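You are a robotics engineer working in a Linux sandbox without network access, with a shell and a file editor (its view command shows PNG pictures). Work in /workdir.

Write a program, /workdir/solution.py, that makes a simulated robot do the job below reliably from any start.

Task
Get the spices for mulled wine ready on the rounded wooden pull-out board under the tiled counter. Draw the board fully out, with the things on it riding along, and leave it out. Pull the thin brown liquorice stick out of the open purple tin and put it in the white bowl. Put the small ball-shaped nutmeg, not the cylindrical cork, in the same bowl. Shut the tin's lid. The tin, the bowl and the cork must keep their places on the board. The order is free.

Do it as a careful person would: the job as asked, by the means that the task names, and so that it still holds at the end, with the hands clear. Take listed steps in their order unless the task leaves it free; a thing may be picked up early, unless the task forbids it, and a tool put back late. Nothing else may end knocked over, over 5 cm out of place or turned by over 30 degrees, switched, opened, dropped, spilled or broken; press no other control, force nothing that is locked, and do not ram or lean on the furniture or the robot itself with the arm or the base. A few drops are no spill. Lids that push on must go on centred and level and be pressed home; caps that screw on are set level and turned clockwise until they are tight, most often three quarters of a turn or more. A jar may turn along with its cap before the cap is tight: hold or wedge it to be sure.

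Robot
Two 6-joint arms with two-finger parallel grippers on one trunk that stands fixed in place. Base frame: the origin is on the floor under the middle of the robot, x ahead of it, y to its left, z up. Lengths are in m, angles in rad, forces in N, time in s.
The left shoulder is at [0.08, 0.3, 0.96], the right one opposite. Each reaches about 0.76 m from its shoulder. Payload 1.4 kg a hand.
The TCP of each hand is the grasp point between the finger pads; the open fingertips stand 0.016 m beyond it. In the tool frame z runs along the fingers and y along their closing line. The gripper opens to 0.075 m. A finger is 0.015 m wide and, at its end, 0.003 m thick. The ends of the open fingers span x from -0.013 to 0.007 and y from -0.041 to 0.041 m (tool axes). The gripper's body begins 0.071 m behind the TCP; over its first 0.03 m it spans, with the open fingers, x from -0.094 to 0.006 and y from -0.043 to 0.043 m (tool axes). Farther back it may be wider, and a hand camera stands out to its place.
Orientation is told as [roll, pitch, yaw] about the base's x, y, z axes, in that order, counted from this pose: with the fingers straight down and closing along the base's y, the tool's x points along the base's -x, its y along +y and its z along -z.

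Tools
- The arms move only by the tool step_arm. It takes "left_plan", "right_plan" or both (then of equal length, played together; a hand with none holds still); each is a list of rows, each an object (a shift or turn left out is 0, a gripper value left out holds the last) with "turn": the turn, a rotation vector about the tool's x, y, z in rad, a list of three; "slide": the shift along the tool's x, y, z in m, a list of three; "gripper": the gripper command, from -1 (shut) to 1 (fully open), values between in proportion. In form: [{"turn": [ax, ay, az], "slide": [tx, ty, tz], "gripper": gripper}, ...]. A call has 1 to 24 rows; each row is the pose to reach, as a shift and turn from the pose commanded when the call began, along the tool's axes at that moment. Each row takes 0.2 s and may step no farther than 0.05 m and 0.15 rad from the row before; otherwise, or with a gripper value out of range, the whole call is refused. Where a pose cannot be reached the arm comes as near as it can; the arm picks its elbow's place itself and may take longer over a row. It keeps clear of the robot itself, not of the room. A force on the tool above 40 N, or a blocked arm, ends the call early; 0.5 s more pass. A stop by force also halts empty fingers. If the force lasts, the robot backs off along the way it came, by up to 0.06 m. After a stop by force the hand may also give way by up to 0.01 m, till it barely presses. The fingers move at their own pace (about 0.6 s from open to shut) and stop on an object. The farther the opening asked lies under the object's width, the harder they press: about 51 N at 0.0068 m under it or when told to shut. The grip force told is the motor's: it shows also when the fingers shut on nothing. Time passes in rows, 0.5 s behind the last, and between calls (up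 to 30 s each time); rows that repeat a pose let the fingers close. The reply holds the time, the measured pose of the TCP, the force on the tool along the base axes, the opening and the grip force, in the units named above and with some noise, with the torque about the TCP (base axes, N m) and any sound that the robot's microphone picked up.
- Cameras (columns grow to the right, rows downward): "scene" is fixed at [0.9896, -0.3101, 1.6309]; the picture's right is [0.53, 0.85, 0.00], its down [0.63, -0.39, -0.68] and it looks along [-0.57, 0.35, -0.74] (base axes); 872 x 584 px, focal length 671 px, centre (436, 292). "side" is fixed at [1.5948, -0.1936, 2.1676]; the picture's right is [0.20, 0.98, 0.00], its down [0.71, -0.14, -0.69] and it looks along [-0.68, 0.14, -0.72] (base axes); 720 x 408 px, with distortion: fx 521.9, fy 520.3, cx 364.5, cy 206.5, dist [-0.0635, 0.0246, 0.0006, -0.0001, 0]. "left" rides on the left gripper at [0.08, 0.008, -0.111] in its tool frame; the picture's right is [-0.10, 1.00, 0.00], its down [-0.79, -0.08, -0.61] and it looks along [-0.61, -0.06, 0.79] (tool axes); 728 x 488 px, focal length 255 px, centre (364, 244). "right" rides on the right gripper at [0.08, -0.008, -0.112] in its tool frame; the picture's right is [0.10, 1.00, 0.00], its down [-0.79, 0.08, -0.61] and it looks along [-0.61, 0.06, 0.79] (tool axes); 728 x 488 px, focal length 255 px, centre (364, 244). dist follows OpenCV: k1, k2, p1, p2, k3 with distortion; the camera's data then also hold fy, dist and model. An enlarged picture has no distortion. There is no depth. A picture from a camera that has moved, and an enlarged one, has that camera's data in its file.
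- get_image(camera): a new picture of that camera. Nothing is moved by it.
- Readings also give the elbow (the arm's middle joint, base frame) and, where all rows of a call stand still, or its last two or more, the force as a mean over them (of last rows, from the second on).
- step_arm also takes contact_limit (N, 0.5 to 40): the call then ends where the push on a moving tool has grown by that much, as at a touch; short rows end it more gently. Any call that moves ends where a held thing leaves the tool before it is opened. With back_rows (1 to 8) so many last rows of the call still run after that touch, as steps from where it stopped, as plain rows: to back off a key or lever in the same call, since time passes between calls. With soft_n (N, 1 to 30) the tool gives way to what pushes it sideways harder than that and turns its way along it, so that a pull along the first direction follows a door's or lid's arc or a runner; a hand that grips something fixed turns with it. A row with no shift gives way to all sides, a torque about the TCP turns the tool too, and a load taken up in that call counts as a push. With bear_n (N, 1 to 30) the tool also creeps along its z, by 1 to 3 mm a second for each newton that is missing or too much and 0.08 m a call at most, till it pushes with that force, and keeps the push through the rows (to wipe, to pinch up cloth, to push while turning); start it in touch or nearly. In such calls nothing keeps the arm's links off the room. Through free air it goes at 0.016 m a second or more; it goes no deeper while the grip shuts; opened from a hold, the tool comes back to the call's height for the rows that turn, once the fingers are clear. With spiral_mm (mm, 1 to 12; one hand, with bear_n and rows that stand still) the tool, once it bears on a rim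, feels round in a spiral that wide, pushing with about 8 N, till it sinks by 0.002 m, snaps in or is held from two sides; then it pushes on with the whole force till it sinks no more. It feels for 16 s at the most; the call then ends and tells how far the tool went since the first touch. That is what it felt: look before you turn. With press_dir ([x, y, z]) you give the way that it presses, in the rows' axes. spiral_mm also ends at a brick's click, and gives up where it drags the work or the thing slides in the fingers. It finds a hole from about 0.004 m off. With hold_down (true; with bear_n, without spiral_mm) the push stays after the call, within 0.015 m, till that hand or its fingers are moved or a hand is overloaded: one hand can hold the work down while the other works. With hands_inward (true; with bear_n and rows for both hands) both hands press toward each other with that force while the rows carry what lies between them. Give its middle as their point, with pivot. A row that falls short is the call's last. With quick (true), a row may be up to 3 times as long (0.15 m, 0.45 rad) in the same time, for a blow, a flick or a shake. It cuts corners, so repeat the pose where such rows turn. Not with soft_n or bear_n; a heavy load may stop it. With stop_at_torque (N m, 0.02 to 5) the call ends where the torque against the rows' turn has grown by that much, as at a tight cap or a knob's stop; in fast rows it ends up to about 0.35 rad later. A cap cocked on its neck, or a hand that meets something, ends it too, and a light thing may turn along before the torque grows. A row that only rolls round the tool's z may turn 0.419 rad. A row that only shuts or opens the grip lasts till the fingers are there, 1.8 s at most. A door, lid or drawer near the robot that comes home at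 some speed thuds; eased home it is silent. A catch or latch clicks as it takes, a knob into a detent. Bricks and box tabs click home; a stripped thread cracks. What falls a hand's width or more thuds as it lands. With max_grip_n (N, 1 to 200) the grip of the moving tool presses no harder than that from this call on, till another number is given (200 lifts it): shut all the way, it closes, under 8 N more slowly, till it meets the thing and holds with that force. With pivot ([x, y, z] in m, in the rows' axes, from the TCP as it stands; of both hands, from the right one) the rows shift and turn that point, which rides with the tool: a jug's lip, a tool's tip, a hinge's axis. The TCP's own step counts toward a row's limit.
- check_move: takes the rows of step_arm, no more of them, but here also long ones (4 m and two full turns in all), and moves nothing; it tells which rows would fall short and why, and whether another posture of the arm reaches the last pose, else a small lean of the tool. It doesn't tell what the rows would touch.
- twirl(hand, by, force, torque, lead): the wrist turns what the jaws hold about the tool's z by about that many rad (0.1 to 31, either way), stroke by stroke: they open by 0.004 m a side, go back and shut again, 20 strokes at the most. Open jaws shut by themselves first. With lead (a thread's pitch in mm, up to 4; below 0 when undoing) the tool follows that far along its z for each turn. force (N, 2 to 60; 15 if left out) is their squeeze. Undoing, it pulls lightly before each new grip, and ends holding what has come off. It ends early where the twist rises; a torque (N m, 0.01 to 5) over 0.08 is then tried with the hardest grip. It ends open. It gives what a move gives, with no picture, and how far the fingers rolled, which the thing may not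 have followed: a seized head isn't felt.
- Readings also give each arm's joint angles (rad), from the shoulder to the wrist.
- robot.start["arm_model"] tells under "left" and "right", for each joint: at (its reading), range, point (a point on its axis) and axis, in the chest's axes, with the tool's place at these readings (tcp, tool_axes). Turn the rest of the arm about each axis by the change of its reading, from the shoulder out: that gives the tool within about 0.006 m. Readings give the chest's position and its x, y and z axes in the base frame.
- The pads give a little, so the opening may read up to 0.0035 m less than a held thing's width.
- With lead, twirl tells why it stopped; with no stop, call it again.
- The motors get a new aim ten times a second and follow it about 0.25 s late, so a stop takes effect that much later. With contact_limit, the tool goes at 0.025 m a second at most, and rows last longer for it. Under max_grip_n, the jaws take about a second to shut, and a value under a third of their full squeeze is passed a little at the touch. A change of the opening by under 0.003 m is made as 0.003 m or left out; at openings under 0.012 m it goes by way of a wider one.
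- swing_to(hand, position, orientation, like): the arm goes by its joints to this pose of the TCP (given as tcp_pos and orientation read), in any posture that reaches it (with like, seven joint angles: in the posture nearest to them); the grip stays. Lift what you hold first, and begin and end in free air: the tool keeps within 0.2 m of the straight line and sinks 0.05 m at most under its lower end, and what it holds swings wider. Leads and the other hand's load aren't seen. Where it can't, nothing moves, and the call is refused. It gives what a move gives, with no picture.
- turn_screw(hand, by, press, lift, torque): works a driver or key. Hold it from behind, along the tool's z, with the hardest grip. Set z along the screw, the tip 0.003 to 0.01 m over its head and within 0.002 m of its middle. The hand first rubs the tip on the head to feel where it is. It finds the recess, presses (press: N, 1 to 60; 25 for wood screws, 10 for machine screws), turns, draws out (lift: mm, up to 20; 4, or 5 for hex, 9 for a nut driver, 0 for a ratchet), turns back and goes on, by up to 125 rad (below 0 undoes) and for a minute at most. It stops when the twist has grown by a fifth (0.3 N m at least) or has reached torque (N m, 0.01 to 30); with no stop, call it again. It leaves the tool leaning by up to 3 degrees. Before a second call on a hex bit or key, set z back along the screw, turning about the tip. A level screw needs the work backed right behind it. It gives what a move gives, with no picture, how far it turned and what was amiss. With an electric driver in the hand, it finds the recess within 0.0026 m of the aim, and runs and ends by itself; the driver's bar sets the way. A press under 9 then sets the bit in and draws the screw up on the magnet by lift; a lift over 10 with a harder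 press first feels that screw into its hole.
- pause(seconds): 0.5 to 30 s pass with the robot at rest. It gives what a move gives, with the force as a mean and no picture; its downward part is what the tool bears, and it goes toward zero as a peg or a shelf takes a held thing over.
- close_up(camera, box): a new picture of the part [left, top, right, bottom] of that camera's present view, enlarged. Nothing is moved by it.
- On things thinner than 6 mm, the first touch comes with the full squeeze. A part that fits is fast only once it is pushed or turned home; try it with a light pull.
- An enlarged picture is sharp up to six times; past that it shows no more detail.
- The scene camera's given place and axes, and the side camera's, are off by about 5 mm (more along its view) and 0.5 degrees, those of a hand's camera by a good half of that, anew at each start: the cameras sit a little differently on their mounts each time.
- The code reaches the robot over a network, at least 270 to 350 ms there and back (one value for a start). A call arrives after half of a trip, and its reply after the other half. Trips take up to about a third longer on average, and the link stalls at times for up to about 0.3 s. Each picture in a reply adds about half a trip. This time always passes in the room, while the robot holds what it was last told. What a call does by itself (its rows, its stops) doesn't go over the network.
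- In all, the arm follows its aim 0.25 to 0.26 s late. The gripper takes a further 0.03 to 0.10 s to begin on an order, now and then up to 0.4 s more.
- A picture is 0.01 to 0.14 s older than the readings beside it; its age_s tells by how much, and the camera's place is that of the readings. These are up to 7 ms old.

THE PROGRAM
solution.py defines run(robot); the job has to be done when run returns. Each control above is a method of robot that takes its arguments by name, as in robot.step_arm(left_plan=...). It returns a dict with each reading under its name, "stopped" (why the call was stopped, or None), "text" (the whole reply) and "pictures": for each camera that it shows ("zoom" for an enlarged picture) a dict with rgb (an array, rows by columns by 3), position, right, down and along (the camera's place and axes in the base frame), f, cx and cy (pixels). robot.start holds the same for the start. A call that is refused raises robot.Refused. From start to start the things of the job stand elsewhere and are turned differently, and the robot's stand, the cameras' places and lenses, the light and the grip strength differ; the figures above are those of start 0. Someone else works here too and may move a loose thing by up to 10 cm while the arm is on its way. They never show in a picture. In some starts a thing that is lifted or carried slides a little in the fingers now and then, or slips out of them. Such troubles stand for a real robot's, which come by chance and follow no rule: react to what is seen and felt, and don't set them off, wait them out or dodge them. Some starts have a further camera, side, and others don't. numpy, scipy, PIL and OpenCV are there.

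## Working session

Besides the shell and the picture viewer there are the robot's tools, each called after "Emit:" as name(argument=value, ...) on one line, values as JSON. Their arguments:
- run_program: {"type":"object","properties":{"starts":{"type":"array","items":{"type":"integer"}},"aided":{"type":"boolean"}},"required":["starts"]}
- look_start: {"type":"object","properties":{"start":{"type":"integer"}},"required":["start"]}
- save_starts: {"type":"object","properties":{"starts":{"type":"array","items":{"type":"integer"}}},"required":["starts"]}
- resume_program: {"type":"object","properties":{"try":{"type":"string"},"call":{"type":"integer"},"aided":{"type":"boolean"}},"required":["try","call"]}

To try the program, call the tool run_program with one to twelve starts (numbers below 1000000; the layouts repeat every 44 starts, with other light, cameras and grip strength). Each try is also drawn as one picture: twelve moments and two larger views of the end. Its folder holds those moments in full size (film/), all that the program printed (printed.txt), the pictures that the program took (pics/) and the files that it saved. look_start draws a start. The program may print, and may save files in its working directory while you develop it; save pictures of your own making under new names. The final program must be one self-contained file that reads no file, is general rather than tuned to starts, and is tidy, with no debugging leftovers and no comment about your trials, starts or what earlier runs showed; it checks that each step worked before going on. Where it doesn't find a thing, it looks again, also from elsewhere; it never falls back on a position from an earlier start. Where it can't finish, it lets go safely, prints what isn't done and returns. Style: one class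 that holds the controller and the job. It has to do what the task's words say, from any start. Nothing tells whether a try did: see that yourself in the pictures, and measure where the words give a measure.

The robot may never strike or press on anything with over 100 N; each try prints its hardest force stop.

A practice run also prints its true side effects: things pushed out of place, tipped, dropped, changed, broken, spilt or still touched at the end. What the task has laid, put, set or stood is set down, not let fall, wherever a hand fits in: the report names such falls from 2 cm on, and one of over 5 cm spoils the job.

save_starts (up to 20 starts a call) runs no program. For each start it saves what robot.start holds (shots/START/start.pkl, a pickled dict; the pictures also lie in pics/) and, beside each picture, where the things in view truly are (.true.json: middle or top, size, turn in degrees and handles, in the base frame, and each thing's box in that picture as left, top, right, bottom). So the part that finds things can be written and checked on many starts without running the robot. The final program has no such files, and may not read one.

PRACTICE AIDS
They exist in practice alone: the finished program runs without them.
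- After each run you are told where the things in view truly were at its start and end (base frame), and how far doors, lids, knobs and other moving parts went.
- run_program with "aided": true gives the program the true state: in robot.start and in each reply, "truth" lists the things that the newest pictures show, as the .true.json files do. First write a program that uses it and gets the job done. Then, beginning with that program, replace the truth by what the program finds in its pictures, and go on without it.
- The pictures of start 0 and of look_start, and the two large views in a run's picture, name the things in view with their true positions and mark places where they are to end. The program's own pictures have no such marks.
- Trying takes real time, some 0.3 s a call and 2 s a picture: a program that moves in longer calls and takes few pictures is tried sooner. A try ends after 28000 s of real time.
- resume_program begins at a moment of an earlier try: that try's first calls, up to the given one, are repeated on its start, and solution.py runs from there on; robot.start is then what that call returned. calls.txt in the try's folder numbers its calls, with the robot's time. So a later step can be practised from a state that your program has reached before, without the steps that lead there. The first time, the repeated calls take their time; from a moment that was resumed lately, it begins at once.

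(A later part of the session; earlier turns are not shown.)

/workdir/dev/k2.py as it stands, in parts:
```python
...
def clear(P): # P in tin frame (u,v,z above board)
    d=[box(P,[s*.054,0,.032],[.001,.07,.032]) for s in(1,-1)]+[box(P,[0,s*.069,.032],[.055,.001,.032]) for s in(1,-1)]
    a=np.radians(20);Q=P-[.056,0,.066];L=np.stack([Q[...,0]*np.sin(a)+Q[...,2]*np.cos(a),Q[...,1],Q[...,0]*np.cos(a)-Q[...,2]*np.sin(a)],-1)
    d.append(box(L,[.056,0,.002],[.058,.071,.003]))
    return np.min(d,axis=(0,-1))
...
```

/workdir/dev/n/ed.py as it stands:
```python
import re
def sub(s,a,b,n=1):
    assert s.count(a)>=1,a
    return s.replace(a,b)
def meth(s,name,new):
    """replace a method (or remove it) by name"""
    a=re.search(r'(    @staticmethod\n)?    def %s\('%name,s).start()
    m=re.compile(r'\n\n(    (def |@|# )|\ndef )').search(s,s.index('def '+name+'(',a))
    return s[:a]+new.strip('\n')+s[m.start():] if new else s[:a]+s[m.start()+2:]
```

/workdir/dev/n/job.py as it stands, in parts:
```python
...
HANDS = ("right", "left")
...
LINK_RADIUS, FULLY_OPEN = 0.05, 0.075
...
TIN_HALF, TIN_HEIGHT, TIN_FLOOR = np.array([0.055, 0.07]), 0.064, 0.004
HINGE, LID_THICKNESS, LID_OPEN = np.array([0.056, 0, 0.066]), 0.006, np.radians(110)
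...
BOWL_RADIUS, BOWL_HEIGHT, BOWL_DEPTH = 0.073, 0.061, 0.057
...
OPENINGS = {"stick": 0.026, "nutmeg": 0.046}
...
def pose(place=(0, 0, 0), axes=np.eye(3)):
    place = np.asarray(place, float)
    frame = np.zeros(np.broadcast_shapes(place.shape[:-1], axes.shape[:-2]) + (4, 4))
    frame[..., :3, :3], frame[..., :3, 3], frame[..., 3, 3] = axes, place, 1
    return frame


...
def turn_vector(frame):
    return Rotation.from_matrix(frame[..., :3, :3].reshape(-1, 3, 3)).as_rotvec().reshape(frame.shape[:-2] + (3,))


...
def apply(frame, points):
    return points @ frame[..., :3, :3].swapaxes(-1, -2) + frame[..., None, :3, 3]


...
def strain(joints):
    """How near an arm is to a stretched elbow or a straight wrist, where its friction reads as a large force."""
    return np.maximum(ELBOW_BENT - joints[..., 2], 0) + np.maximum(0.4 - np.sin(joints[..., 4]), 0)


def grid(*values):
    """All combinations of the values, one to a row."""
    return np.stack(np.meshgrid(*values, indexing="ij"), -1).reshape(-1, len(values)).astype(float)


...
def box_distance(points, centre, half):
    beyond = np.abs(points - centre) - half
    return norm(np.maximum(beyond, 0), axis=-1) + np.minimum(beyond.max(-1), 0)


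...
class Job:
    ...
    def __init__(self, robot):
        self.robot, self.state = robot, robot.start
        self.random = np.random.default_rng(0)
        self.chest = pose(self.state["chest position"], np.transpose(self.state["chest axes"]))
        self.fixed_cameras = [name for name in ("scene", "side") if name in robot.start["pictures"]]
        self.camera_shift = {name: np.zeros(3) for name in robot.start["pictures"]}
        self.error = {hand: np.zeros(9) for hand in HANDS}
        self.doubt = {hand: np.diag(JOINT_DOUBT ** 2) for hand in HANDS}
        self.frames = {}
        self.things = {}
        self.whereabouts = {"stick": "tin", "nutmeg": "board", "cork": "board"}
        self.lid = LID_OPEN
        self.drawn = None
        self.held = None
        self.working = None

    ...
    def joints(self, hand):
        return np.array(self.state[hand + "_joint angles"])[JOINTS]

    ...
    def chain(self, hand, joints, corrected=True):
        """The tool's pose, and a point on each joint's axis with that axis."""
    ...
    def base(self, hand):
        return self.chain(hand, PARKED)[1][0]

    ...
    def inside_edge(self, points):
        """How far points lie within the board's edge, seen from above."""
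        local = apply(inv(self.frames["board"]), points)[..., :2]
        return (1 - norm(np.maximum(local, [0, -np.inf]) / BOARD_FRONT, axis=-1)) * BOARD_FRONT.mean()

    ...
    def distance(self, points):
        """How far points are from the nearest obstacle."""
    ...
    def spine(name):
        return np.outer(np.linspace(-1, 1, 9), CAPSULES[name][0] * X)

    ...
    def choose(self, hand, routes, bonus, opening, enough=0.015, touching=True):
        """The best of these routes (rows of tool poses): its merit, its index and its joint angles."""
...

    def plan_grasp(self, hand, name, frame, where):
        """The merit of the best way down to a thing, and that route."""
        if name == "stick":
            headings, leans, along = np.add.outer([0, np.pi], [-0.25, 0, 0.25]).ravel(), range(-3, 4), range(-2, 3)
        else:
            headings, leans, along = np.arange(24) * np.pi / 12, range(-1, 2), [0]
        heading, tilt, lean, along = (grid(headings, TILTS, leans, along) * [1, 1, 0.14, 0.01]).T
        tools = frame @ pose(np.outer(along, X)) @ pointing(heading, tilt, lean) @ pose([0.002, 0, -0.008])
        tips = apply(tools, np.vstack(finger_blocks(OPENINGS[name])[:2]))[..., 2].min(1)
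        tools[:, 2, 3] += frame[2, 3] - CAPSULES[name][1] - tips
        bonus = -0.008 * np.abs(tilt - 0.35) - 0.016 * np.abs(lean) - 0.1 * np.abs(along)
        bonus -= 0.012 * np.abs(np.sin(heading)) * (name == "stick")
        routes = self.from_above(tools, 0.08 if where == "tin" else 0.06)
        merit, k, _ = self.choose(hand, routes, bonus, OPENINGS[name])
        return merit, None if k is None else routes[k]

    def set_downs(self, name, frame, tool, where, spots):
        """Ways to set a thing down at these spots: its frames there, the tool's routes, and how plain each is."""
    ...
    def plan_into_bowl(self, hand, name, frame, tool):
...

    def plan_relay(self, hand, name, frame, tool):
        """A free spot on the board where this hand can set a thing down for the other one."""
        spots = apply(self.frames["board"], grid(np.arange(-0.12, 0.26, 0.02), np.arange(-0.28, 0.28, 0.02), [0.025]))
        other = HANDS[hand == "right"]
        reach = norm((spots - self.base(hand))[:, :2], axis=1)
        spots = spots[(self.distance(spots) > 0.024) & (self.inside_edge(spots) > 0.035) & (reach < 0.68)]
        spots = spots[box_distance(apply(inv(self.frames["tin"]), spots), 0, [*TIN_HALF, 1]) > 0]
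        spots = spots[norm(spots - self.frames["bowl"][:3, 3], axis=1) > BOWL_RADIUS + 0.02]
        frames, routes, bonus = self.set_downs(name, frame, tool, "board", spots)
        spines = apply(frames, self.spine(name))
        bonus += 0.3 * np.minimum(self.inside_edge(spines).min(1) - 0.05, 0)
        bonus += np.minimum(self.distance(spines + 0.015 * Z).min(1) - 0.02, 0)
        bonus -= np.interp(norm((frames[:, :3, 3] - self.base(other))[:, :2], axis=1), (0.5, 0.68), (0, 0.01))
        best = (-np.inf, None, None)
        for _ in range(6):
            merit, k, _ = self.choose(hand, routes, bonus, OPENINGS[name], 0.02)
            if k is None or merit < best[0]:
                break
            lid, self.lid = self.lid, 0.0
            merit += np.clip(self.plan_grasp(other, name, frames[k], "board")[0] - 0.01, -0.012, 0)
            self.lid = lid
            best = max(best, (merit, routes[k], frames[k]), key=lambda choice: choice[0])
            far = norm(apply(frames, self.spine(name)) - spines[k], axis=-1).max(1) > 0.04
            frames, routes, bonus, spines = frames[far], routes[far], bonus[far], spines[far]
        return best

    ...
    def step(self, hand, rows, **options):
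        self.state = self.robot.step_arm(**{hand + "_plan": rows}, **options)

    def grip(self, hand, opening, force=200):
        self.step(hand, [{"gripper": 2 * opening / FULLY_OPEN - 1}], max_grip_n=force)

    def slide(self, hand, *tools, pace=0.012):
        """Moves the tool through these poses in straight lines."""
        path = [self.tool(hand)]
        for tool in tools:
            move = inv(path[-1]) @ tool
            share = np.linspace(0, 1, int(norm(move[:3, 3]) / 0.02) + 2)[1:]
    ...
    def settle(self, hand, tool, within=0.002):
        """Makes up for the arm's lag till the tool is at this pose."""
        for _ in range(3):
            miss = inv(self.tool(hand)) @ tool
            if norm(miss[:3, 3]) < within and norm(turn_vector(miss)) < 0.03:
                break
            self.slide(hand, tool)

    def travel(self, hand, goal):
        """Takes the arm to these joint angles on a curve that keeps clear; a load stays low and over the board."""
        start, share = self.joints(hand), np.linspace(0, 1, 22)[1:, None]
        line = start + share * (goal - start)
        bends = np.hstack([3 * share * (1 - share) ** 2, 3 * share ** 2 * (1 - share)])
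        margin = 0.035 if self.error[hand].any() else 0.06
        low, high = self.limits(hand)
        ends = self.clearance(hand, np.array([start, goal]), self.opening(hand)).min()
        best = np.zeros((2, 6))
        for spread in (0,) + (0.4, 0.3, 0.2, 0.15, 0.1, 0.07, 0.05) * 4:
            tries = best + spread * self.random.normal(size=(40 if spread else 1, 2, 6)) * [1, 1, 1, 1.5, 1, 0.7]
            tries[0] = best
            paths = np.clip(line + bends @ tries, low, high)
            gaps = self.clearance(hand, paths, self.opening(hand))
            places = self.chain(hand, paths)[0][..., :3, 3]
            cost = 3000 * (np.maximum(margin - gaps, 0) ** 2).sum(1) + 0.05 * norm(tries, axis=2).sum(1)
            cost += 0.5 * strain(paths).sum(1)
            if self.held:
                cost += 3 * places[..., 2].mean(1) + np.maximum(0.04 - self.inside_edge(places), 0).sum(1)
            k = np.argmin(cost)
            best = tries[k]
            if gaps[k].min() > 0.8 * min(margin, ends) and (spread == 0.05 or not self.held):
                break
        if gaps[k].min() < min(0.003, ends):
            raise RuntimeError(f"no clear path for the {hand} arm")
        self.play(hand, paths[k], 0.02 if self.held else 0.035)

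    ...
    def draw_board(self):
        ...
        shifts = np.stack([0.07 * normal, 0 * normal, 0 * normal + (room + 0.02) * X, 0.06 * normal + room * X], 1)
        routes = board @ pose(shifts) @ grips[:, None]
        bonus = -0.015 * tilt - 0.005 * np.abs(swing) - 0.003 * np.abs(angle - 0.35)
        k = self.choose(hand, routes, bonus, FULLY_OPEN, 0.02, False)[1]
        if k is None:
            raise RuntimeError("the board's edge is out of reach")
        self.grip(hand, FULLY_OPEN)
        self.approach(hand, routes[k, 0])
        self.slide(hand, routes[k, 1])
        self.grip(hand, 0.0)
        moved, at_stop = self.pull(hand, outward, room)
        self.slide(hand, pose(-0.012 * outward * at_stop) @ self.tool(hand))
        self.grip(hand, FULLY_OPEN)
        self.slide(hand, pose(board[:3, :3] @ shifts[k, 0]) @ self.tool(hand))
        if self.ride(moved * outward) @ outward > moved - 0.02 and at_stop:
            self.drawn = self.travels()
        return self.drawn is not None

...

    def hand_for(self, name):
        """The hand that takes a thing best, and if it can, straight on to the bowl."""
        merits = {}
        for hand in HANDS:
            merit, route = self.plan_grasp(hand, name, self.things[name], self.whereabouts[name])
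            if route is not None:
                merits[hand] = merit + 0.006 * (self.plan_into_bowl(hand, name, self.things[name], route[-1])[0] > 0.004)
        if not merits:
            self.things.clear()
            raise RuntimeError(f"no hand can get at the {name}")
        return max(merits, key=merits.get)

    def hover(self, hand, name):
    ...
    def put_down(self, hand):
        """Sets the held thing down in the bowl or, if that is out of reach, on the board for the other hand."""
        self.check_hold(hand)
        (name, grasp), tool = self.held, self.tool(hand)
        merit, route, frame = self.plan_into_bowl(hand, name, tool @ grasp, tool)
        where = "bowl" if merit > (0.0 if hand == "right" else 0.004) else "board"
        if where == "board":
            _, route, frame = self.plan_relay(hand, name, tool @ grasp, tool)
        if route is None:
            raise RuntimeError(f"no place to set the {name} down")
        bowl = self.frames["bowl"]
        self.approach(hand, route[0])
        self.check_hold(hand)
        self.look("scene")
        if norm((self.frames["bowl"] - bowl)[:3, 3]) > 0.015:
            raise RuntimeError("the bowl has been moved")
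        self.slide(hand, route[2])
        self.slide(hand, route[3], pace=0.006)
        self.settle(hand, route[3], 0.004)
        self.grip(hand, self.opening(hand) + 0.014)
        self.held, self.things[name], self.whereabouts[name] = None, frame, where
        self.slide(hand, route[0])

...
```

```bash
cd /workdir/dev/n; python3 - <<'E'
from ed import *
s=open('job.py').read()
s=meth(s,'plan_relay','''
    def prospect(self, hand, name, frame, where):
        """The merit of a hand's grip on a thing, and whether that hand can bring it on to the bowl."""
        merit, route = self.plan_grasp(hand, name, frame, where)
        return merit, route is not None and self.plan_into_bowl(hand, name, frame, route[-1])[0] > 0.003

    def plan_relay(self, hand, name, frame, tool):
        """A free spot on the board where this hand can set a thing down, best one that suits the other hand."""
        spots = apply(self.frames["board"], grid(np.arange(-0.12, 0.26, 0.02), np.arange(-0.28, 0.28, 0.02), [0.025]))
        other, urge = HANDS[hand == "right"], 0.012 * (1 + self.relays[name])
        reach = norm((spots - self.base(hand))[:, :2], axis=1)
        spots = spots[(self.distance(spots) > 0.024) & (self.inside_edge(spots) > 0.035) & (reach < 0.68)]
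        spots = spots[box_distance(apply(inv(self.frames["tin"]), spots), 0, [*TIN_HALF, 1]) > 0]
        spots = spots[norm(spots - self.frames["bowl"][:3, 3], axis=1) > BOWL_RADIUS + 0.02]
        frames, routes, bonus = self.set_downs(name, frame, tool, "board", spots)
        spines = apply(frames, self.spine(name))
        bonus += 0.3 * np.minimum(self.inside_edge(spines).min(1) - 0.05, 0)
        bonus += np.minimum(self.distance(spines + 0.015 * Z).min(1) - 0.02, 0)
        bonus -= np.interp(norm((frames[:, :3, 3] - self.base(other))[:, :2], axis=1), (0.5, 0.68), (0, 0.8 * urge))
        best = (-np.inf, None, None)
        for _ in range(8):
            merit, k, _ = self.choose(hand, routes, bonus, OPENINGS[name], 0.02)
            if k is None or merit < best[0]:
                break
            lid, self.lid = self.lid, 0.0
            onward, direct = self.prospect(other, name, frames[k], "board")
            self.lid = lid
            merit += np.clip(onward - 0.01, -urge, 0) if direct else -urge
            best = max(best, (merit, routes[k], frames[k]), key=lambda choice: choice[0])
            far = norm(apply(frames, self.spine(name)) - spines[k], axis=-1).max(1) > 0.04
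            frames, routes, bonus, spines = frames[far], routes[far], bonus[far], spines[far]
        return best
''')
s=meth(s,'hand_for','''
    def hand_for(self, name):
        """The hand that takes a thing best, and if it can, straight on to the bowl."""
        merits = {}
        for hand in HANDS:
            merit, direct = self.prospect(hand, name, self.things[name], self.whereabouts[name])
            merits[hand] = merit + 0.006 * (1 + self.relays[name]) * direct
        if max(merits.values()) == -np.inf:
            self.things.clear()
            raise RuntimeError(f"no hand can get at the {name}")
        return max(merits, key=merits.get)
''')
s=sub(s,'''        self.lid = LID_OPEN
''','''        self.relays = {"stick": 0, "nutmeg": 0}
        self.lid = LID_OPEN
''')
s=sub(s,'''frame, where
        self.slide(hand, route[0])''','''frame, where
        self.relays[name] += where == "board"
        self.slide(hand, route[0])''')
s=sub(s,'''merit > (0.0 if hand == "right" else 0.004)''','''merit > (-0.006 if hand == "right" else 0.0)''')
s=meth(s,'play','''
    def rows(self, hand, path, pace):
        """The tool's poses, as the arm reads them, along a path of joint angles; at most pace apart."""
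        def resample(joints, run, count):
            return np.stack([np.interp(np.linspace(0, run[-1], count + 1), run, angles) for angles in joints.T], 1)

        path = resample(path, np.arange(len(path)), 8 * len(path) + 24)
        tools = self.chain(hand, path, False)[0]
        steps = inv(tools[:-1]) @ tools[1:]
        shares = np.maximum(norm(steps[:, :3, 3], axis=1) / pace, norm(turn_vector(steps), axis=1) / 0.12)
        run = np.append(0, np.cumsum(shares))
        return self.chain(hand, resample(path, run, int(run[-1]) + 1), False)[0]

    def play(self, hand, path, pace):
        """Moves the arm along a path of joint angles. It goes on after a stop that its strain accounts for."""
        path = np.array(path)
        for _ in range(3):
            tools = self.rows(hand, np.vstack([self.joints(hand), path]), pace)
            for start in range(0, len(tools) - 1, 24):
                moves = inv(tools[start]) @ tools[start + 1:start + 25]
                self.step(hand, [{"slide": row[:3, 3].tolist(), "turn": turn_vector(row).tolist()} for row in moves])
                if self.state["stopped"]:
                    break
            else:
                return
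            if strain(self.joints(hand)) < 0.1:
                break
            path = path[np.argmin(norm(path - self.joints(hand), axis=1)):]
        raise RuntimeError(f"the {hand} arm was stopped: {self.state['stopped']}")
''')
s=meth(s,'grip','''
    def grip(self, hand, opening, force=200):
        for _ in range(3):
            self.step(hand, [{"gripper": 2 * opening / FULLY_OPEN - 1}], max_grip_n=force)
            if not self.state["stopped"]:
                return
        raise RuntimeError(f"the {hand} fingers were stopped: {self.state['stopped']}")
''')
s=sub(s,'''    def travel(self, hand, goal):''','''    def creep(self, hand, start, end):
        """Takes the tool along a line in short steps, each of which makes up for the lag of the one before."""
        way = (end - start)[:3, 3]
        self.settle(hand, start, 0.003)
        for share in np.linspace(0, 1, int(norm(way) / 0.012) + 2)[1:]:
            self.slide(hand, pose(share * way) @ start)

    def travel(self, hand, goal):''')
s=sub(s,'''        self.slide(hand, routes[k, 1])
        self.grip(hand, 0.0)''','''        self.creep(hand, routes[k, 0], routes[k, 1])
        self.grip(hand, 0.0)''')
open('job.py','w').write(s)
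E
export OMP_NUM_THREADS=1 OPENBLAS_NUM_THREADS=1; (python3 t2.py $(seq 0 15) > o1.txt &  python3 t2.py $(seq 16 31) > o2.txt; wait); cat o1.txt o2.txt | grep -v '^Done' | cut -c1-330
```

```text
0 pull v0.17 e0.77 | L stick m10 tilt21 e1.22 J5=0.44 | ->board m2 e0.80 | lid R e0.85 | R nutmeg m12 tilt22 e1.09 | ->bowl m15 e0.82 | R stick m1 tilt21 e0.69 | ->bowl m11 e0.83 15s
1 pull v-0.00 e0.86 | L stick m5 tilt34 e0.88 | ->board m16 e1.01 | lid R e0.96 | R nutmeg m12 tilt21 e0.96 | ->bowl m13 e0.85 | R stick m10 tilt26 e0.80 | carry[gap 32 zmax 239 edge 69] | ->bowl m13 e0.84 8s
2 pull v0.12 e0.88 | L stick m11 tilt21 e1.32 J5=0.43 | carry[gap 19 zmax 253 edge 21] | ->bowl m6 e0.79 | lid R e0.78 | R nutmeg m12 tilt22 e1.16 | ->bowl m9 e0.97 7s
3 pull v0.03 e0.99 | L stick m5 tilt34 e0.82 | carry[gap 23 zmax 251 edge 39] | ->board m11 e0.80 | lid R e0.91 | R nutmeg m12 tilt22 e0.90 | ->bowl m6 e0.94 | R stick m15 tilt21 e0.88 | ->bowl m2 e0.57 9s
4 pull v-0.00 e0.78 | L stick m6 tilt34 e0.79 | ->board m19 e0.92 | lid R e1.25 | R nutmeg m12 tilt21 e0.97 | ->bowl m15 e0.80 | R stick m13 tilt22 e0.84 | ->bowl m10 e0.96 8s
5 pull v0.12 e0.90 | R stick m8 tilt21 e0.75 J5=0.45 | carry[gap 30 zmax 277 edge 54] | ->bowl m14 e0.80 | lid R e0.76 | R nutmeg m12 tilt22 e1.42 | ->bowl m9 e1.18 6s
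6 pull v0.03 e1.12 | L stick m4 tilt34 e0.79 J5=0.45 | ->board m19 e0.80 | lid R e1.23 | R nutmeg m11 tilt29 e0.94 | ->bowl m13 e0.99 | R stick m14 tilt14 e0.91 | ->bowl m7 e0.90 9s
7 pull v-0.03 e0.83 | L stick m11 tilt21 e1.01 | ->board m-4 e0.80 | lid R e0.86 | R nutmeg m12 tilt22 e1.10 | carry[gap 34 zmax 225 edge 35] | ->bowl m12 e0.79 | L stick m15 tilt21 e0.80 | ->board m9 e0.83 | R stick m14 tilt21 e0.95 | ->bowl m8 e0.85 18s
8 pull v0.03 e0.84 | L stick m8 tilt28 e0.90 | ->board m19 e0.95 | lid R e0.84 | R nutmeg m12 tilt21 e1.03 | ->bowl m15 e0.99 | R stick m13 tilt21 e0.92 | ->bowl m10 e0.79 9s
9 pull v0.15 e0.75 | L stick m10 tilt21 e1.32 | ->board m-1 e0.93 | lid R e0.96 | R nutmeg m11 tilt28 e1.15 | ->bowl m15 e1.40 | L stick m15 tilt21 e1.11 | ->board m13 e0.93 | R stick m15 tilt21 e0.98 | ->bowl m11 e0.86 17s
10 pull v0.15 e0.61 J5=0.45 | R stick m8 tilt28 e0.74 J5=0.34 | ->bowl m14 e0.83 | lid R e1.20 | R nutmeg m12 tilt22 e1.40 | ->bowl m9 e0.89 6s
11 pull v0.17 e0.85 | R stick m8 tilt21 e0.75 J5=0.35 | carry[gap 19 zmax 291 edge 85] | ->bowl m14 e0.81 | lid R e0.71 | R nutmeg m12 tilt22 e1.39 | ->bowl m8 e1.06 6s
12 pull v0.10 e0.87 J5=0.37 | L stick m11 tilt21 e1.20 | carry[gap 11 zmax 185 edge 69] | ->board m3 e0.81 | lid R e0.91 | R nutmeg m12 tilt22 e1.16 | ->bowl m14 e1.11 | R stick m2 tilt21 e0.84 | ->bowl m11 e0.90 16s
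13 pull v0.03 e0.81 | L stick m6 tilt28 e0.80 J5=0.45 | ->board m19 e0.83 | lid R e0.80 | R nutmeg m11 tilt28 e1.00 | ->bowl m15 e0.90 | R stick m13 tilt21 e0.83 | ->bowl m5 e0.95 9s
14 pull v0.15 e0.69 | L stick m8 tilt28 e0.90 | ->board m18 e0.94 | lid R e0.85 | R nutmeg m12 tilt22 e1.04 | ->bowl m14 e0.94 | R stick m12 tilt16 e0.82 | ->bowl m11 e0.84 8s
15 pull v0.12 e1.05 | L stick m11 tilt21 e1.34 J5=0.43 | ->board m14 e1.20 | lid R e1.18 | R nutmeg m11 tilt28 e1.33 | carry[gap 32 zmax 294 edge -6] | ->bowl m15 e1.64 | R stick m9 tilt32 e0.87 | ->bowl m11 e0.96 10s
16 pull v0.12 e0.85 J5=0.34 | L stick m11 tilt21 e1.44 J5=0.43 | carry[gap 20 zmax 233 edge 20] | ->bowl m12 e0.76 | lid R e0.78 | R nutmeg m11 tilt28 e1.12 | ->bowl m10 e1.17 7s
17 pull v0.12 e0.83 | L stick m11 tilt21 e0.82 | ->board m10 e0.87 | lid R e1.26 | R nutmeg m12 tilt22 e0.99 | ->bowl m14 e1.08 | R stick m6 tilt39 e0.84 | ->bowl m10 e0.94 10s
18 pull v-0.00 e1.00 | L stick m-11 tilt50 e0.59 J5=0.43 | ->board m14 e0.72 | lid R e1.11 | R nutmeg m11 tilt28 e1.13 | ->bowl m10 e0.88 | R stick m12 tilt28 e0.81 | ->bowl m8 e0.85 8s
19 pull v-0.00 e0.83 | L stick m8 tilt28 e0.78 | ->board m18 e0.82 | lid R e0.82 | R nutmeg m12 tilt22 e0.87 | ->bowl m14 e0.80 | R stick m11 tilt22 e0.65 | ->bowl m11 e0.83 8s
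20 pull v0.05 e0.99 J5=0.32 | L stick m11 tilt21 e1.19 J5=0.41 | carry[gap 19 zmax 268 edge 15] | ->board m19 e0.80 | lid R e0.91 | R nutmeg m12 tilt22 e0.82 | ->bowl m14 e0.83 | R stick m15 tilt21 e0.84 | ->bowl m9 e0.79 8s
21 pull v0.03 e1.18 | L stick m4 tilt39 e0.82 | ->board m18 e0.82 | lid R e0.88 | R nutmeg m12 tilt22 e0.90 | ->bowl m10 e0.80 | R stick m15 tilt21 e0.86 | ->bowl m7 e0.84 8s
22 pull v-0.03 e0.99 | R stick m5 tilt28 e0.67 | carry[gap 19 zmax 221 edge 48] | ->bowl m14 e0.76 | lid R e1.10 | R nutmeg m12 tilt22 e1.26 | ->bowl m7 e0.81 6s
23 pull v-0.00 e1.11 | L stick m-5 tilt46 e0.81 J5=0.40 | ->board m17 e0.82 | lid R e0.99 | R nutmeg m12 tilt22 e1.00 | ->bowl m6 e0.70 | R stick m10 tilt26 e0.76 | carry[gap 29 zmax 285 edge 97] | ->bowl m5 e0.78 8s
24 pull v0.15 e0.74 | L stick m11 tilt21 e1.13 | ->board m6 e0.88 | lid R e0.94 | R nutmeg m11 tilt28 e1.13 | carry[gap 38 zmax 226 edge 35] | ->bowl m15 e1.29 | R stick m3 tilt47 e0.79 | ->bowl m10 e0.86 14s
25 pull v0.10 e0.85 | L stick m11 tilt21 e1.26 | ->board m-2 e0.95 | lid R e1.00 | R nutmeg m12 tilt22 e0.87 | ->bowl m14 e1.01 | L stick m15 tilt21 e0.96 | carry[gap 12 zmax 190 edge 31] | ->board m10 e1.12 | R stick m15 tilt21 e0.96 | ->bowl m10 e0.81 15s
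26 pull v-0.00 e0.85 | L stick m6 tilt28 e0.79 | ->board m16 e0.84 | lid R e0.95 | R nutmeg m12 tilt22 e0.95 | ->bowl m12 e0.87 | R stick m10 tilt26 e0.83 | ->bowl m13 e0.80 8s
27 pull v0.03 e0.96 | L stick m-12 tilt50 e0.71 J5=0.35 | ->board m20 e0.77 | lid R e1.08 | R nutmeg m12 tilt21 e1.02 | ->bowl m12 e0.92 | R stick m15 tilt21 e0.91 | ->bowl m6 e0.80 9s
28 pull v0.12 e0.88 | L stick m10 tilt21 e1.30 J5=0.43 | carry[gap 11 zmax 223 edge 37] | ->bowl m2 e0.74 | lid R e0.74 | R nutmeg m10 tilt34 e1.16 | ->bowl m11 e0.93 8s
29 pull v0.03 e1.09 | L stick m4 tilt39 e0.80 J5=0.45 | ->board m20 e0.87 | lid R e1.20 | R nutmeg m12 tilt22 e0.88 | ->bowl m12 e0.74 | R stick m15 tilt21 e0.69 | ->bowl m7 e0.69 9s
30 pull v0.10 e0.85 | L stick m11 tilt21 e1.27 | ->board m-2 e0.95 | lid R e0.99 | R nutmeg m12 tilt22 e1.10 | ->bowl m15 e0.88 | L stick m15 tilt21 e0.89 | ->board m10 e0.89 | R stick m15 tilt21 e1.09 | ->bowl m10 e0.81 15s
31 pull v0.03 e1.06 | L stick m-13 tilt50 e0.64 | ->board m17 e0.74 | lid R e0.89 | R nutmeg m12 tilt22 e0.94 | ->bowl m5 e0.83 | R stick m10 tilt26 e0.86 | ->bowl m5 e0.82 9s
```

```bash
cd /workdir; cat solution.py; cd dev/n; grep -n "def creep\|def prospect\|def rows\|def strain\|self.relays" job.py; cat lg.py; ls ../../runs | tail -5
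```

```text
import sys; sys.path.insert(0, '/workdir/dev/n')
from wrap import run_assisted as run
91:def strain(joints):
229:        self.relays = {"stick": 0, "nutmeg": 0}
433:    def prospect(self, hand, name, frame, where):
441:        other, urge = HANDS[hand == "right"], 0.012 * (1 + self.relays[name])
467:    def rows(self, hand, path, pace):
531:    def creep(self, hand, start, end):
951:            merits[hand] = merit + 0.006 * (1 + self.relays[name]) * direct
1018:        self.relays[name] += where == "board"
# short digest of run logs
import sys,glob,re
for pat in sys.argv[1:]:
  for r in sorted(glob.glob('/workdir/runs/'+pat),key=lambda p:(p.split('_')[0],int(p.split('start')[-1]))):
    L=open(r+'/log.txt').read().split('\n');o=[]
    for l in L:
        t=l[10:].strip();n=l[:3].strip()
        if t.startswith('press'):
            m=re.match(r'press (\d+) d \[(.*?)\] tips (\S+)',t);o.append('p%s(%s,dz%s)'%(m[1],m[3],m[2].split()[-1]))
        elif t.startswith('> pick'):o.append('| '+t[7:10])
        elif t.startswith('grip') and ' 0.000 ->' in t:o.append(t[5].upper()+'%.0f'%(1e3*float(t.split()[4])))
        elif t.startswith('relay'):o.append(t.replace(' ',''))
        elif t.startswith('lid#'):o.append('lid'+'/'.join(t.split()[1:]))
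        elif t.startswith(('PRINT','WRONG','Traceback')):o.append('**%s %s**'%(n,t.replace('PRINT ','')[:70]))
        elif t.startswith('!!') and 'None' not in t:o.append('**%s %s**'%(n,t[:60]))
        elif 'thud' in t:o.append('thud')
        elif 'NOMATCH' in t:o.append('nomatch@'+n)
        elif t.startswith('rec') and ' NO ' in t and 'unseen' not in t:o.append('no-%s@%s'%(t[4:7],n))
    print(r.split('/')[-1],L[-2][4:9],' '.join(o))
016_start8
017_start3
018_start11
019_start11
020_start11
```

Emit:
run_program(starts=[3,11,0,15,16,17,19,20,21,23,24,25], aided=true)

```text
start 3: the program ran to its end; ended at 261 s after 150 calls; force stops 0; side effects: none; picture: runs/021_start3/film.png
truly, at the start (base frame, m): pull-out board middle [0.905, 0.179, 0.786], slid to 0.05 (shut 0.0, open 0.2); liquorice root middle [0.704, 0.138, 0.809], turned -45.0 degrees; soup bowl middle [0.77, -0.084, 0.83], turned 51.0 degrees; nutmeg middle [0.646, 0.064, 0.809], turned -57.0 degrees; sweet tin lid middle [0.652, 0.087, 0.918], turned to 110.0 degrees (shut 0.0, open 110.0); sweet tin middle [0.707, 0.141, 0.832], turned 135.0 degrees
truly, at the end (base frame, m): pull-out board middle [0.799, 0.073, 0.786], slid to 0.1999 (shut 0.0, open 0.2); liquorice root middle [0.658, -0.189, 0.818], turned -109.0 degrees; soup bowl middle [0.664, -0.19, 0.83], turned 51.0 degrees; nutmeg middle [0.682, -0.173, 0.813], turned -80.0 degrees; sweet tin lid middle [0.605, 0.035, 0.868], turned to -0.0 degrees (shut 0.0, open 110.0)
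truly, parts that move: pull-out board slides from 0 (shut) to 200 (open) mm: 50 at the start, 50 to 200 on the way, 199.9 at the end; sweet tin lid turns from 0 (shut) to 110 (open) degrees: 110 at the start, -0 to 110 on the way, -0 at the end; spark button slides from 0 (shut) to 4 (open) mm: -0 at the start, -0 to -0 on the way, -0 at the end
Done.

start 11: the program ran to its end; ended at 217 s after 115 calls; force stops 0; side effects: none; picture: runs/021_start11/film.png
truly, at the start (base frame, m): pull-out board middle [0.763, 0.179, 0.786], slid to 0.05 (shut 0.0, open 0.2); liquorice root middle [0.566, 0.091, 0.809], turned -45.0 degrees; soup bowl middle [0.605, -0.068, 0.83], turned -45.0 degrees; nutmeg middle [0.476, 0.043, 0.809], turned 128.0 degrees; sweet tin lid middle [0.515, 0.04, 0.918], turned to 110.0 degrees (shut 0.0, open 110.0); sweet tin middle [0.57, 0.095, 0.832], turned 135.0 degrees; cork middle [0.761, -0.068, 0.821], turned -45.0 degrees
truly, at the end (base frame, m): pull-out board middle [0.657, 0.073, 0.786], slid to 0.1999 (shut 0.0, open 0.2); liquorice root middle [0.496, -0.178, 0.816], turned 29.0 degrees; soup bowl middle [0.499, -0.174, 0.83], turned -45.0 degrees; nutmeg middle [0.494, -0.152, 0.813], turned 168.0 degrees; sweet tin lid middle [0.465, -0.01, 0.868], turned to -0.0 degrees (shut 0.0, open 110.0); spark button middle [0.156, 0.841, 0.916], slid to -0.0 (shut 0.0, open 0.004)
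truly, parts that move: pull-out board slides from 0 (shut) to 200 (open) mm: 50 at the start, 50 to 200 on the way, 199.9 at the end; sweet tin lid turns from 0 (shut) to 110 (open) degrees: 110 at the start, -0 to 110 on the way, -0 at the end; spark button slides from 0 (shut) to 4 (open) mm: -0 at the start, -0 to -0 on the way, -0 at the end
Done.

start 0: the program ran to its end; ended at 305 s after 174 calls; force stops 0; side effects: none; picture: runs/021_start0/film.png
truly, at the start (base frame, m): pull-out board middle [0.799, 0.215, 0.786], slid to 0.05 (shut 0.0, open 0.2); liquorice root middle [0.552, 0.176, 0.809], turned -45.0 degrees; soup bowl middle [0.656, -0.044, 0.83], turned -140.0 degrees; nutmeg middle [0.492, 0.091, 0.809], turned -161.0 degrees; sweet tin lid middle [0.501, 0.125, 0.918], turned to 110.0 degrees (shut 0.0, open 110.0); sweet tin middle [0.556, 0.18, 0.832], turned 135.0 degrees
truly, at the end (base frame, m): pull-out board middle [0.693, 0.109, 0.786], slid to 0.1999 (shut 0.0, open 0.2); liquorice root middle [0.552, -0.147, 0.819], turned -26.0 degrees; soup bowl middle [0.55, -0.15, 0.83], turned -140.0 degrees; nutmeg middle [0.54, -0.164, 0.813], turned -172.0 degrees; sweet tin lid middle [0.45, 0.074, 0.868], turned to -0.0 degrees (shut 0.0, open 110.0); sweet tin middle [0.45, 0.074, 0.832], turned 135.0 degrees; spark button middle [0.191, 0.877, 0.916], slid to -0.0 (shut 0.0, open 0.004)
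truly, parts that move: pull-out board slides from 0 (shut) to 200 (open) mm: 50 at the start, 50 to 200 on the way, 199.9 at the end; sweet tin lid turns from 0 (shut) to 110 (open) degrees: 110 at the start, -0 to 110 on the way, -0 at the end; spark button slides from 0 (shut) to 4 (open) mm: -0 at the start, -0 to -0 on the way, -0 at the end
Done.

start 15: the program ran to its end; ended at 272 s after 154 calls; force stops 0; side effects: none; picture: runs/021_start15/film.png
truly, at the start (base frame, m): pull-out board middle [0.799, 0.215, 0.786], slid to 0.05 (shut 0.0, open 0.2); liquorice root middle [0.553, 0.129, 0.809], turned -45.0 degrees; soup bowl middle [0.592, -0.03, 0.83], turned -45.0 degrees; nutmeg middle [0.448, 0.123, 0.809], turned 109.0 degrees; sweet tin lid middle [0.502, 0.077, 0.918], turned to 110.0 degrees (shut 0.0, open 110.0); sweet tin middle [0.556, 0.132, 0.832], turned 135.0 degrees; cork middle [0.747, -0.03, 0.821], turned -45.0 degrees
truly, at the end (base frame, m): pull-out board middle [0.693, 0.109, 0.786], slid to 0.2 (shut 0.0, open 0.2); liquorice root middle [0.476, -0.137, 0.818], turned -53.0 degrees; soup bowl middle [0.486, -0.136, 0.83], turned -45.0 degrees; nutmeg middle [0.508, -0.14, 0.813], turned 46.0 degrees; sweet tin lid middle [0.454, 0.029, 0.868], turned to -0.0 degrees (shut 0.0, open 110.0)
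truly, parts that move: pull-out board slides from 0 (shut) to 200 (open) mm: 50 at the start, 50 to 200 on the way, 200 at the end; sweet tin lid turns from 0 (shut) to 110 (open) degrees: 110 at the start, -0 to 110 on the way, -0 at the end
Done.

start 16: the program ran to its end; ended at 215 s after 128 calls; force stops 0; side effects: none; picture: runs/021_start16/film.png
truly, at the start (base frame, m): pull-out board middle [0.799, 0.215, 0.786], slid to 0.05 (shut 0.0, open 0.2); liquorice root middle [0.515, 0.214, 0.809], turned -45.0 degrees; soup bowl middle [0.554, 0.013, 0.83], turned -55.0 degrees; nutmeg middle [0.454, 0.162, 0.809], turned -168.0 degrees; sweet tin lid middle [0.463, 0.162, 0.918], turned to 110.0 degrees (shut 0.0, open 110.0); sweet tin middle [0.518, 0.217, 0.832], turned 135.0 degrees; cork middle [0.709, 0.054, 0.821], turned -45.0 degrees
truly, at the end (base frame, m): pull-out board middle [0.693, 0.109, 0.786], slid to 0.2 (shut 0.0, open 0.2); liquorice root middle [0.444, -0.083, 0.816], turned -8.0 degrees; soup bowl middle [0.438, -0.09, 0.83], turned -63.0 degrees; nutmeg middle [0.431, -0.105, 0.813], turned 164.0 degrees; sweet tin lid middle [0.416, 0.112, 0.868], turned to -0.0 degrees (shut 0.0, open 110.0); sweet tin middle [0.415, 0.111, 0.832], turned 135.0 degrees; spark button middle [0.191, 0.877, 0.916], slid to -0.0 (shut 0.0, open 0.004)
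truly, parts that move: pull-out board slides from 0 (shut) to 200 (open) mm: 50 at the start, 50 to 200 on the way, 200 at the end; sweet tin lid turns from 0 (shut) to 110 (open) degrees: 110 at the start, -0 to 110 on the way, -0 at the end; spark button slides from 0 (shut) to 4 (open) mm: -0 at the start, -0 to -0 on the way, -0 at the end
Done.

start 17: the program ran to its end; ended at 259 s after 153 calls; force stops 0; side effects: none; picture: runs/021_start17/film.png
truly, at the start (base frame, m): pull-out board middle [0.869, 0.215, 0.786], slid to 0.05 (shut 0.0, open 0.2); liquorice root middle [0.621, 0.126, 0.809], turned -45.0 degrees; soup bowl middle [0.66, -0.033, 0.83], turned -45.0 degrees; nutmeg middle [0.545, 0.065, 0.809], turned -45.0 degrees; sweet tin lid middle [0.569, 0.074, 0.918], turned to 110.0 degrees (shut 0.0, open 110.0); sweet tin middle [0.624, 0.129, 0.832], turned 135.0 degrees
truly, at the end (base frame, m): pull-out board middle [0.763, 0.109, 0.786], slid to 0.1999 (shut 0.0, open 0.2); liquorice root middle [0.564, -0.143, 0.818], turned 32.0 degrees; soup bowl middle [0.554, -0.14, 0.83], turned -45.0 degrees; nutmeg middle [0.56, -0.125, 0.813], turned -65.0 degrees; sweet tin lid middle [0.519, 0.024, 0.868], turned to -0.0 degrees (shut 0.0, open 110.0); spark button middle [0.262, 0.877, 0.916], slid to -0.0 (shut 0.0, open 0.004)
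truly, parts that move: pull-out board slides from 0 (shut) to 200 (open) mm: 50 at the start, 50 to 200 on the way, 199.9 at the end; sweet tin lid turns from 0 (shut) to 110 (open) degrees: 110 at the start, -0 to 110 on the way, -0 at the end; spark button slides from 0 (shut) to 4 (open) mm: -0 at the start, -0 to -0 on the way, -0 at the end
Done.

start 19: the program ran to its end; ended at 254 s after 153 calls; force stops 0; side effects: none; picture: runs/021_start19/film.png
truly, at the start (base frame, m): pull-out board middle [0.834, 0.179, 0.786], slid to 0.05 (shut 0.0, open 0.2); liquorice root middle [0.642, 0.086, 0.809], turned -45.0 degrees; soup bowl middle [0.681, -0.073, 0.83], turned -45.0 degrees; nutmeg middle [0.522, 0.126, 0.809], turned -26.0 degrees; sweet tin lid middle [0.591, 0.035, 0.918], turned to 110.0 degrees (shut 0.0, open 110.0); sweet tin middle [0.646, 0.09, 0.832], turned 135.0 degrees
truly, at the end (base frame, m): pull-out board middle [0.728, 0.073, 0.786], slid to 0.1999 (shut 0.0, open 0.2); liquorice root middle [0.584, -0.17, 0.818], turned -19.0 degrees; soup bowl middle [0.575, -0.179, 0.83], turned -45.0 degrees; nutmeg middle [0.575, -0.184, 0.813], turned -9.0 degrees; sweet tin lid middle [0.54, -0.016, 0.868], turned to -0.0 degrees (shut 0.0, open 110.0); spark button middle [0.226, 0.841, 0.916], slid to -0.0 (shut 0.0, open 0.004)
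truly, parts that move: pull-out board slides from 0 (shut) to 200 (open) mm: 50 at the start, 50 to 200 on the way, 199.9 at the end; sweet tin lid turns from 0 (shut) to 110 (open) degrees: 110 at the start, -0 to 110 on the way, -0 at the end; spark button slides from 0 (shut) to 4 (open) mm: -0 at the start, -0 to -0 on the way, -0 at the end
Done.

start 20: the program ran to its end; ended at 358 s after 195 calls; force stops 0; side effects: none; picture: runs/021_start20/film.png
truly, at the start (base frame, m): pull-out board middle [0.799, 0.215, 0.786], slid to 0.05 (shut 0.0, open 0.2); liquorice root middle [0.601, 0.177, 0.809], turned -45.0 degrees; soup bowl middle [0.699, -0.058, 0.83], turned 131.0 degrees; nutmeg middle [0.512, 0.099, 0.809], turned 54.0 degrees; sweet tin lid middle [0.55, 0.125, 0.918], turned to 110.0 degrees (shut 0.0, open 110.0); sweet tin middle [0.605, 0.18, 0.832], turned 135.0 degrees
truly, at the end (base frame, m): pull-out board middle [0.693, 0.109, 0.786], slid to 0.2 (shut 0.0, open 0.2); liquorice root middle [0.594, -0.151, 0.819], turned 5.0 degrees; soup bowl middle [0.593, -0.164, 0.83], turned 131.0 degrees; nutmeg middle [0.59, -0.164, 0.813], turned 14.0 degrees; sweet tin lid middle [0.501, 0.07, 0.868], turned to -0.0 degrees (shut 0.0, open 110.0)
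truly, parts that move: pull-out board slides from 0 (shut) to 200 (open) mm: 50 at the start, 50 to 200 on the way, 200 at the end; sweet tin lid turns from 0 (shut) to 110 (open) degrees: 110 at the start, -0 to 110 on the way, -0 at the end
Done.

start 21: the program ran to its end; ended at 258 s after 151 calls; force stops 0; side effects: none; picture: runs/021_start21/film.png
truly, at the start (base frame, m): pull-out board middle [0.869, 0.215, 0.786], slid to 0.05 (shut 0.0, open 0.2); liquorice root middle [0.702, 0.097, 0.809], turned -45.0 degrees; soup bowl middle [0.741, -0.062, 0.83], turned -45.0 degrees; nutmeg middle [0.514, 0.123, 0.809], turned -117.0 degrees; sweet tin lid middle [0.651, 0.046, 0.918], turned to 110.0 degrees (shut 0.0, open 110.0); sweet tin middle [0.706, 0.1, 0.832], turned 135.0 degrees
truly, at the end (base frame, m): pull-out board middle [0.764, 0.109, 0.786], slid to 0.1992 (shut 0.0, open 0.2); liquorice root middle [0.639, -0.161, 0.816], turned -166.0 degrees; soup bowl middle [0.635, -0.168, 0.83], turned -45.0 degrees; nutmeg middle [0.633, -0.178, 0.813], turned -160.0 degrees; sweet tin lid middle [0.601, -0.005, 0.868], turned to -0.0 degrees (shut 0.0, open 110.0)
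truly, parts that move: pull-out board slides from 0 (shut) to 200 (open) mm: 50 at the start, 50 to 200 on the way, 199.2 at the end; sweet tin lid turns from 0 (shut) to 110 (open) degrees: 110 at the start, -0 to 110 on the way, -0 at the end; spark button slides from 0 (shut) to 4 (open) mm: -0 at the start, -0 to -0 on the way, -0 at the end
Done.

start 23: the program ran to its end; ended at 250 s after 156 calls; force stops 0; side effects: sweet tin was pushed out of place; picture: runs/021_start23/film.png
truly, at the start (base frame, m): pull-out board middle [0.905, 0.179, 0.786], slid to 0.05 (shut 0.0, open 0.2); liquorice root middle [0.728, 0.071, 0.809], turned -45.0 degrees; soup bowl middle [0.767, -0.088, 0.83], turned -45.0 degrees; nutmeg middle [0.641, 0.001, 0.809], turned 83.0 degrees; sweet tin lid middle [0.676, 0.02, 0.918], turned to 110.0 degrees (shut 0.0, open 110.0); sweet tin middle [0.731, 0.075, 0.832], turned 135.0 degrees
truly, at the end (base frame, m): pull-out board middle [0.799, 0.074, 0.786], slid to 0.1991 (shut 0.0, open 0.2); liquorice root middle [0.651, -0.204, 0.818], turned -17.0 degrees; soup bowl middle [0.647, -0.193, 0.83], turned -46.0 degrees; nutmeg middle [0.664, -0.185, 0.813], turned 41.0 degrees; sweet tin lid middle [0.552, -0.06, 0.922], turned to 96.1 degrees (shut 0.0, open 110.0); spark button middle [0.297, 0.841, 0.916], slid to -0.0 (shut 0.0, open 0.004); sweet tin middle [0.513, -0.112, 0.832], turned -36.0 degrees
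truly, parts that move: pull-out board slides from 0 (shut) to 200 (open) mm: 50 at the start, 50 to 200 on the way, 199.1 at the end; sweet tin lid turns from 0 (shut) to 110 (open) degrees: 110 at the start, 96.1 to 110 on the way, 96.1 at the end; spark button slides from 0 (shut) to 4 (open) mm: -0 at the start, -0 to -0 on the way, -0 at the end
the left arm was stopped: stopped in row 1 (left hand): the arm was blocked (hand on something outside); the commanded pose is now the measured one
Done.

start 24: the program ran to its end; ended at 400 s after 217 calls; force stops 0; side effects: none; picture: runs/021_start24/film.png
truly, at the start (base frame, m): pull-out board middle [0.834, 0.179, 0.786], slid to 0.05 (shut 0.0, open 0.2); liquorice root middle [0.59, 0.139, 0.809], turned -45.0 degrees; soup bowl middle [0.658, -0.054, 0.83], turned 37.0 degrees; nutmeg middle [0.534, 0.082, 0.809], turned -97.0 degrees; sweet tin lid middle [0.538, 0.087, 0.918], turned to 110.0 degrees (shut 0.0, open 110.0); sweet tin middle [0.593, 0.142, 0.832], turned 135.0 degrees
truly, at the end (base frame, m): pull-out board middle [0.728, 0.073, 0.786], slid to 0.1999 (shut 0.0, open 0.2); liquorice root middle [0.54, -0.16, 0.817], turned -124.0 degrees; soup bowl middle [0.552, -0.16, 0.83], turned 37.0 degrees; nutmeg middle [0.555, -0.166, 0.813], turned -100.0 degrees; sweet tin lid middle [0.49, 0.037, 0.868], turned to -0.0 degrees (shut 0.0, open 110.0); spark button middle [0.226, 0.841, 0.916], slid to -0.0 (shut 0.0, open 0.004)
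truly, parts that move: pull-out board slides from 0 (shut) to 200 (open) mm: 50 at the start, 50 to 200 on the way, 199.9 at the end; sweet tin lid turns from 0 (shut) to 110 (open) degrees: 110 at the start, -0 to 110 on the way, -0 at the end; spark button slides from 0 (shut) to 4 (open) mm: -0 at the start, -0 to -0 on the way, -0 at the end
Done.

start 25: the program ran to its end; ended at 270 s after 153 calls; force stops 0; side effects: none; picture: runs/021_start25/film.png
truly, at the start (base frame, m): pull-out board middle [0.869, 0.215, 0.786], slid to 0.05 (shut 0.0, open 0.2); liquorice root middle [0.6, 0.199, 0.809], turned -45.0 degrees; soup bowl middle [0.659, 0.007, 0.83], turned -52.0 degrees; nutmeg middle [0.557, 0.113, 0.809], turned 119.0 degrees; sweet tin lid middle [0.548, 0.148, 0.918], turned to 110.0 degrees (shut 0.0, open 110.0); sweet tin middle [0.603, 0.203, 0.832], turned 135.0 degrees
truly, at the end (base frame, m): pull-out board middle [0.763, 0.109, 0.786], slid to 0.1999 (shut 0.0, open 0.2); liquorice root middle [0.544, -0.115, 0.822], turned -14.0 degrees; soup bowl middle [0.553, -0.099, 0.83], turned -52.0 degrees; nutmeg middle [0.552, -0.095, 0.813], turned 101.0 degrees; sweet tin lid middle [0.498, 0.097, 0.868], turned to -0.0 degrees (shut 0.0, open 110.0); sweet tin middle [0.497, 0.097, 0.832], turned 135.0 degrees
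truly, parts that move: pull-out board slides from 0 (shut) to 200 (open) mm: 50 at the start, 50 to 200 on the way, 199.9 at the end; sweet tin lid turns from 0 (shut) to 110 (open) degrees: 110 at the start, -0 to 110 on the way, -0 at the end
Done.
```

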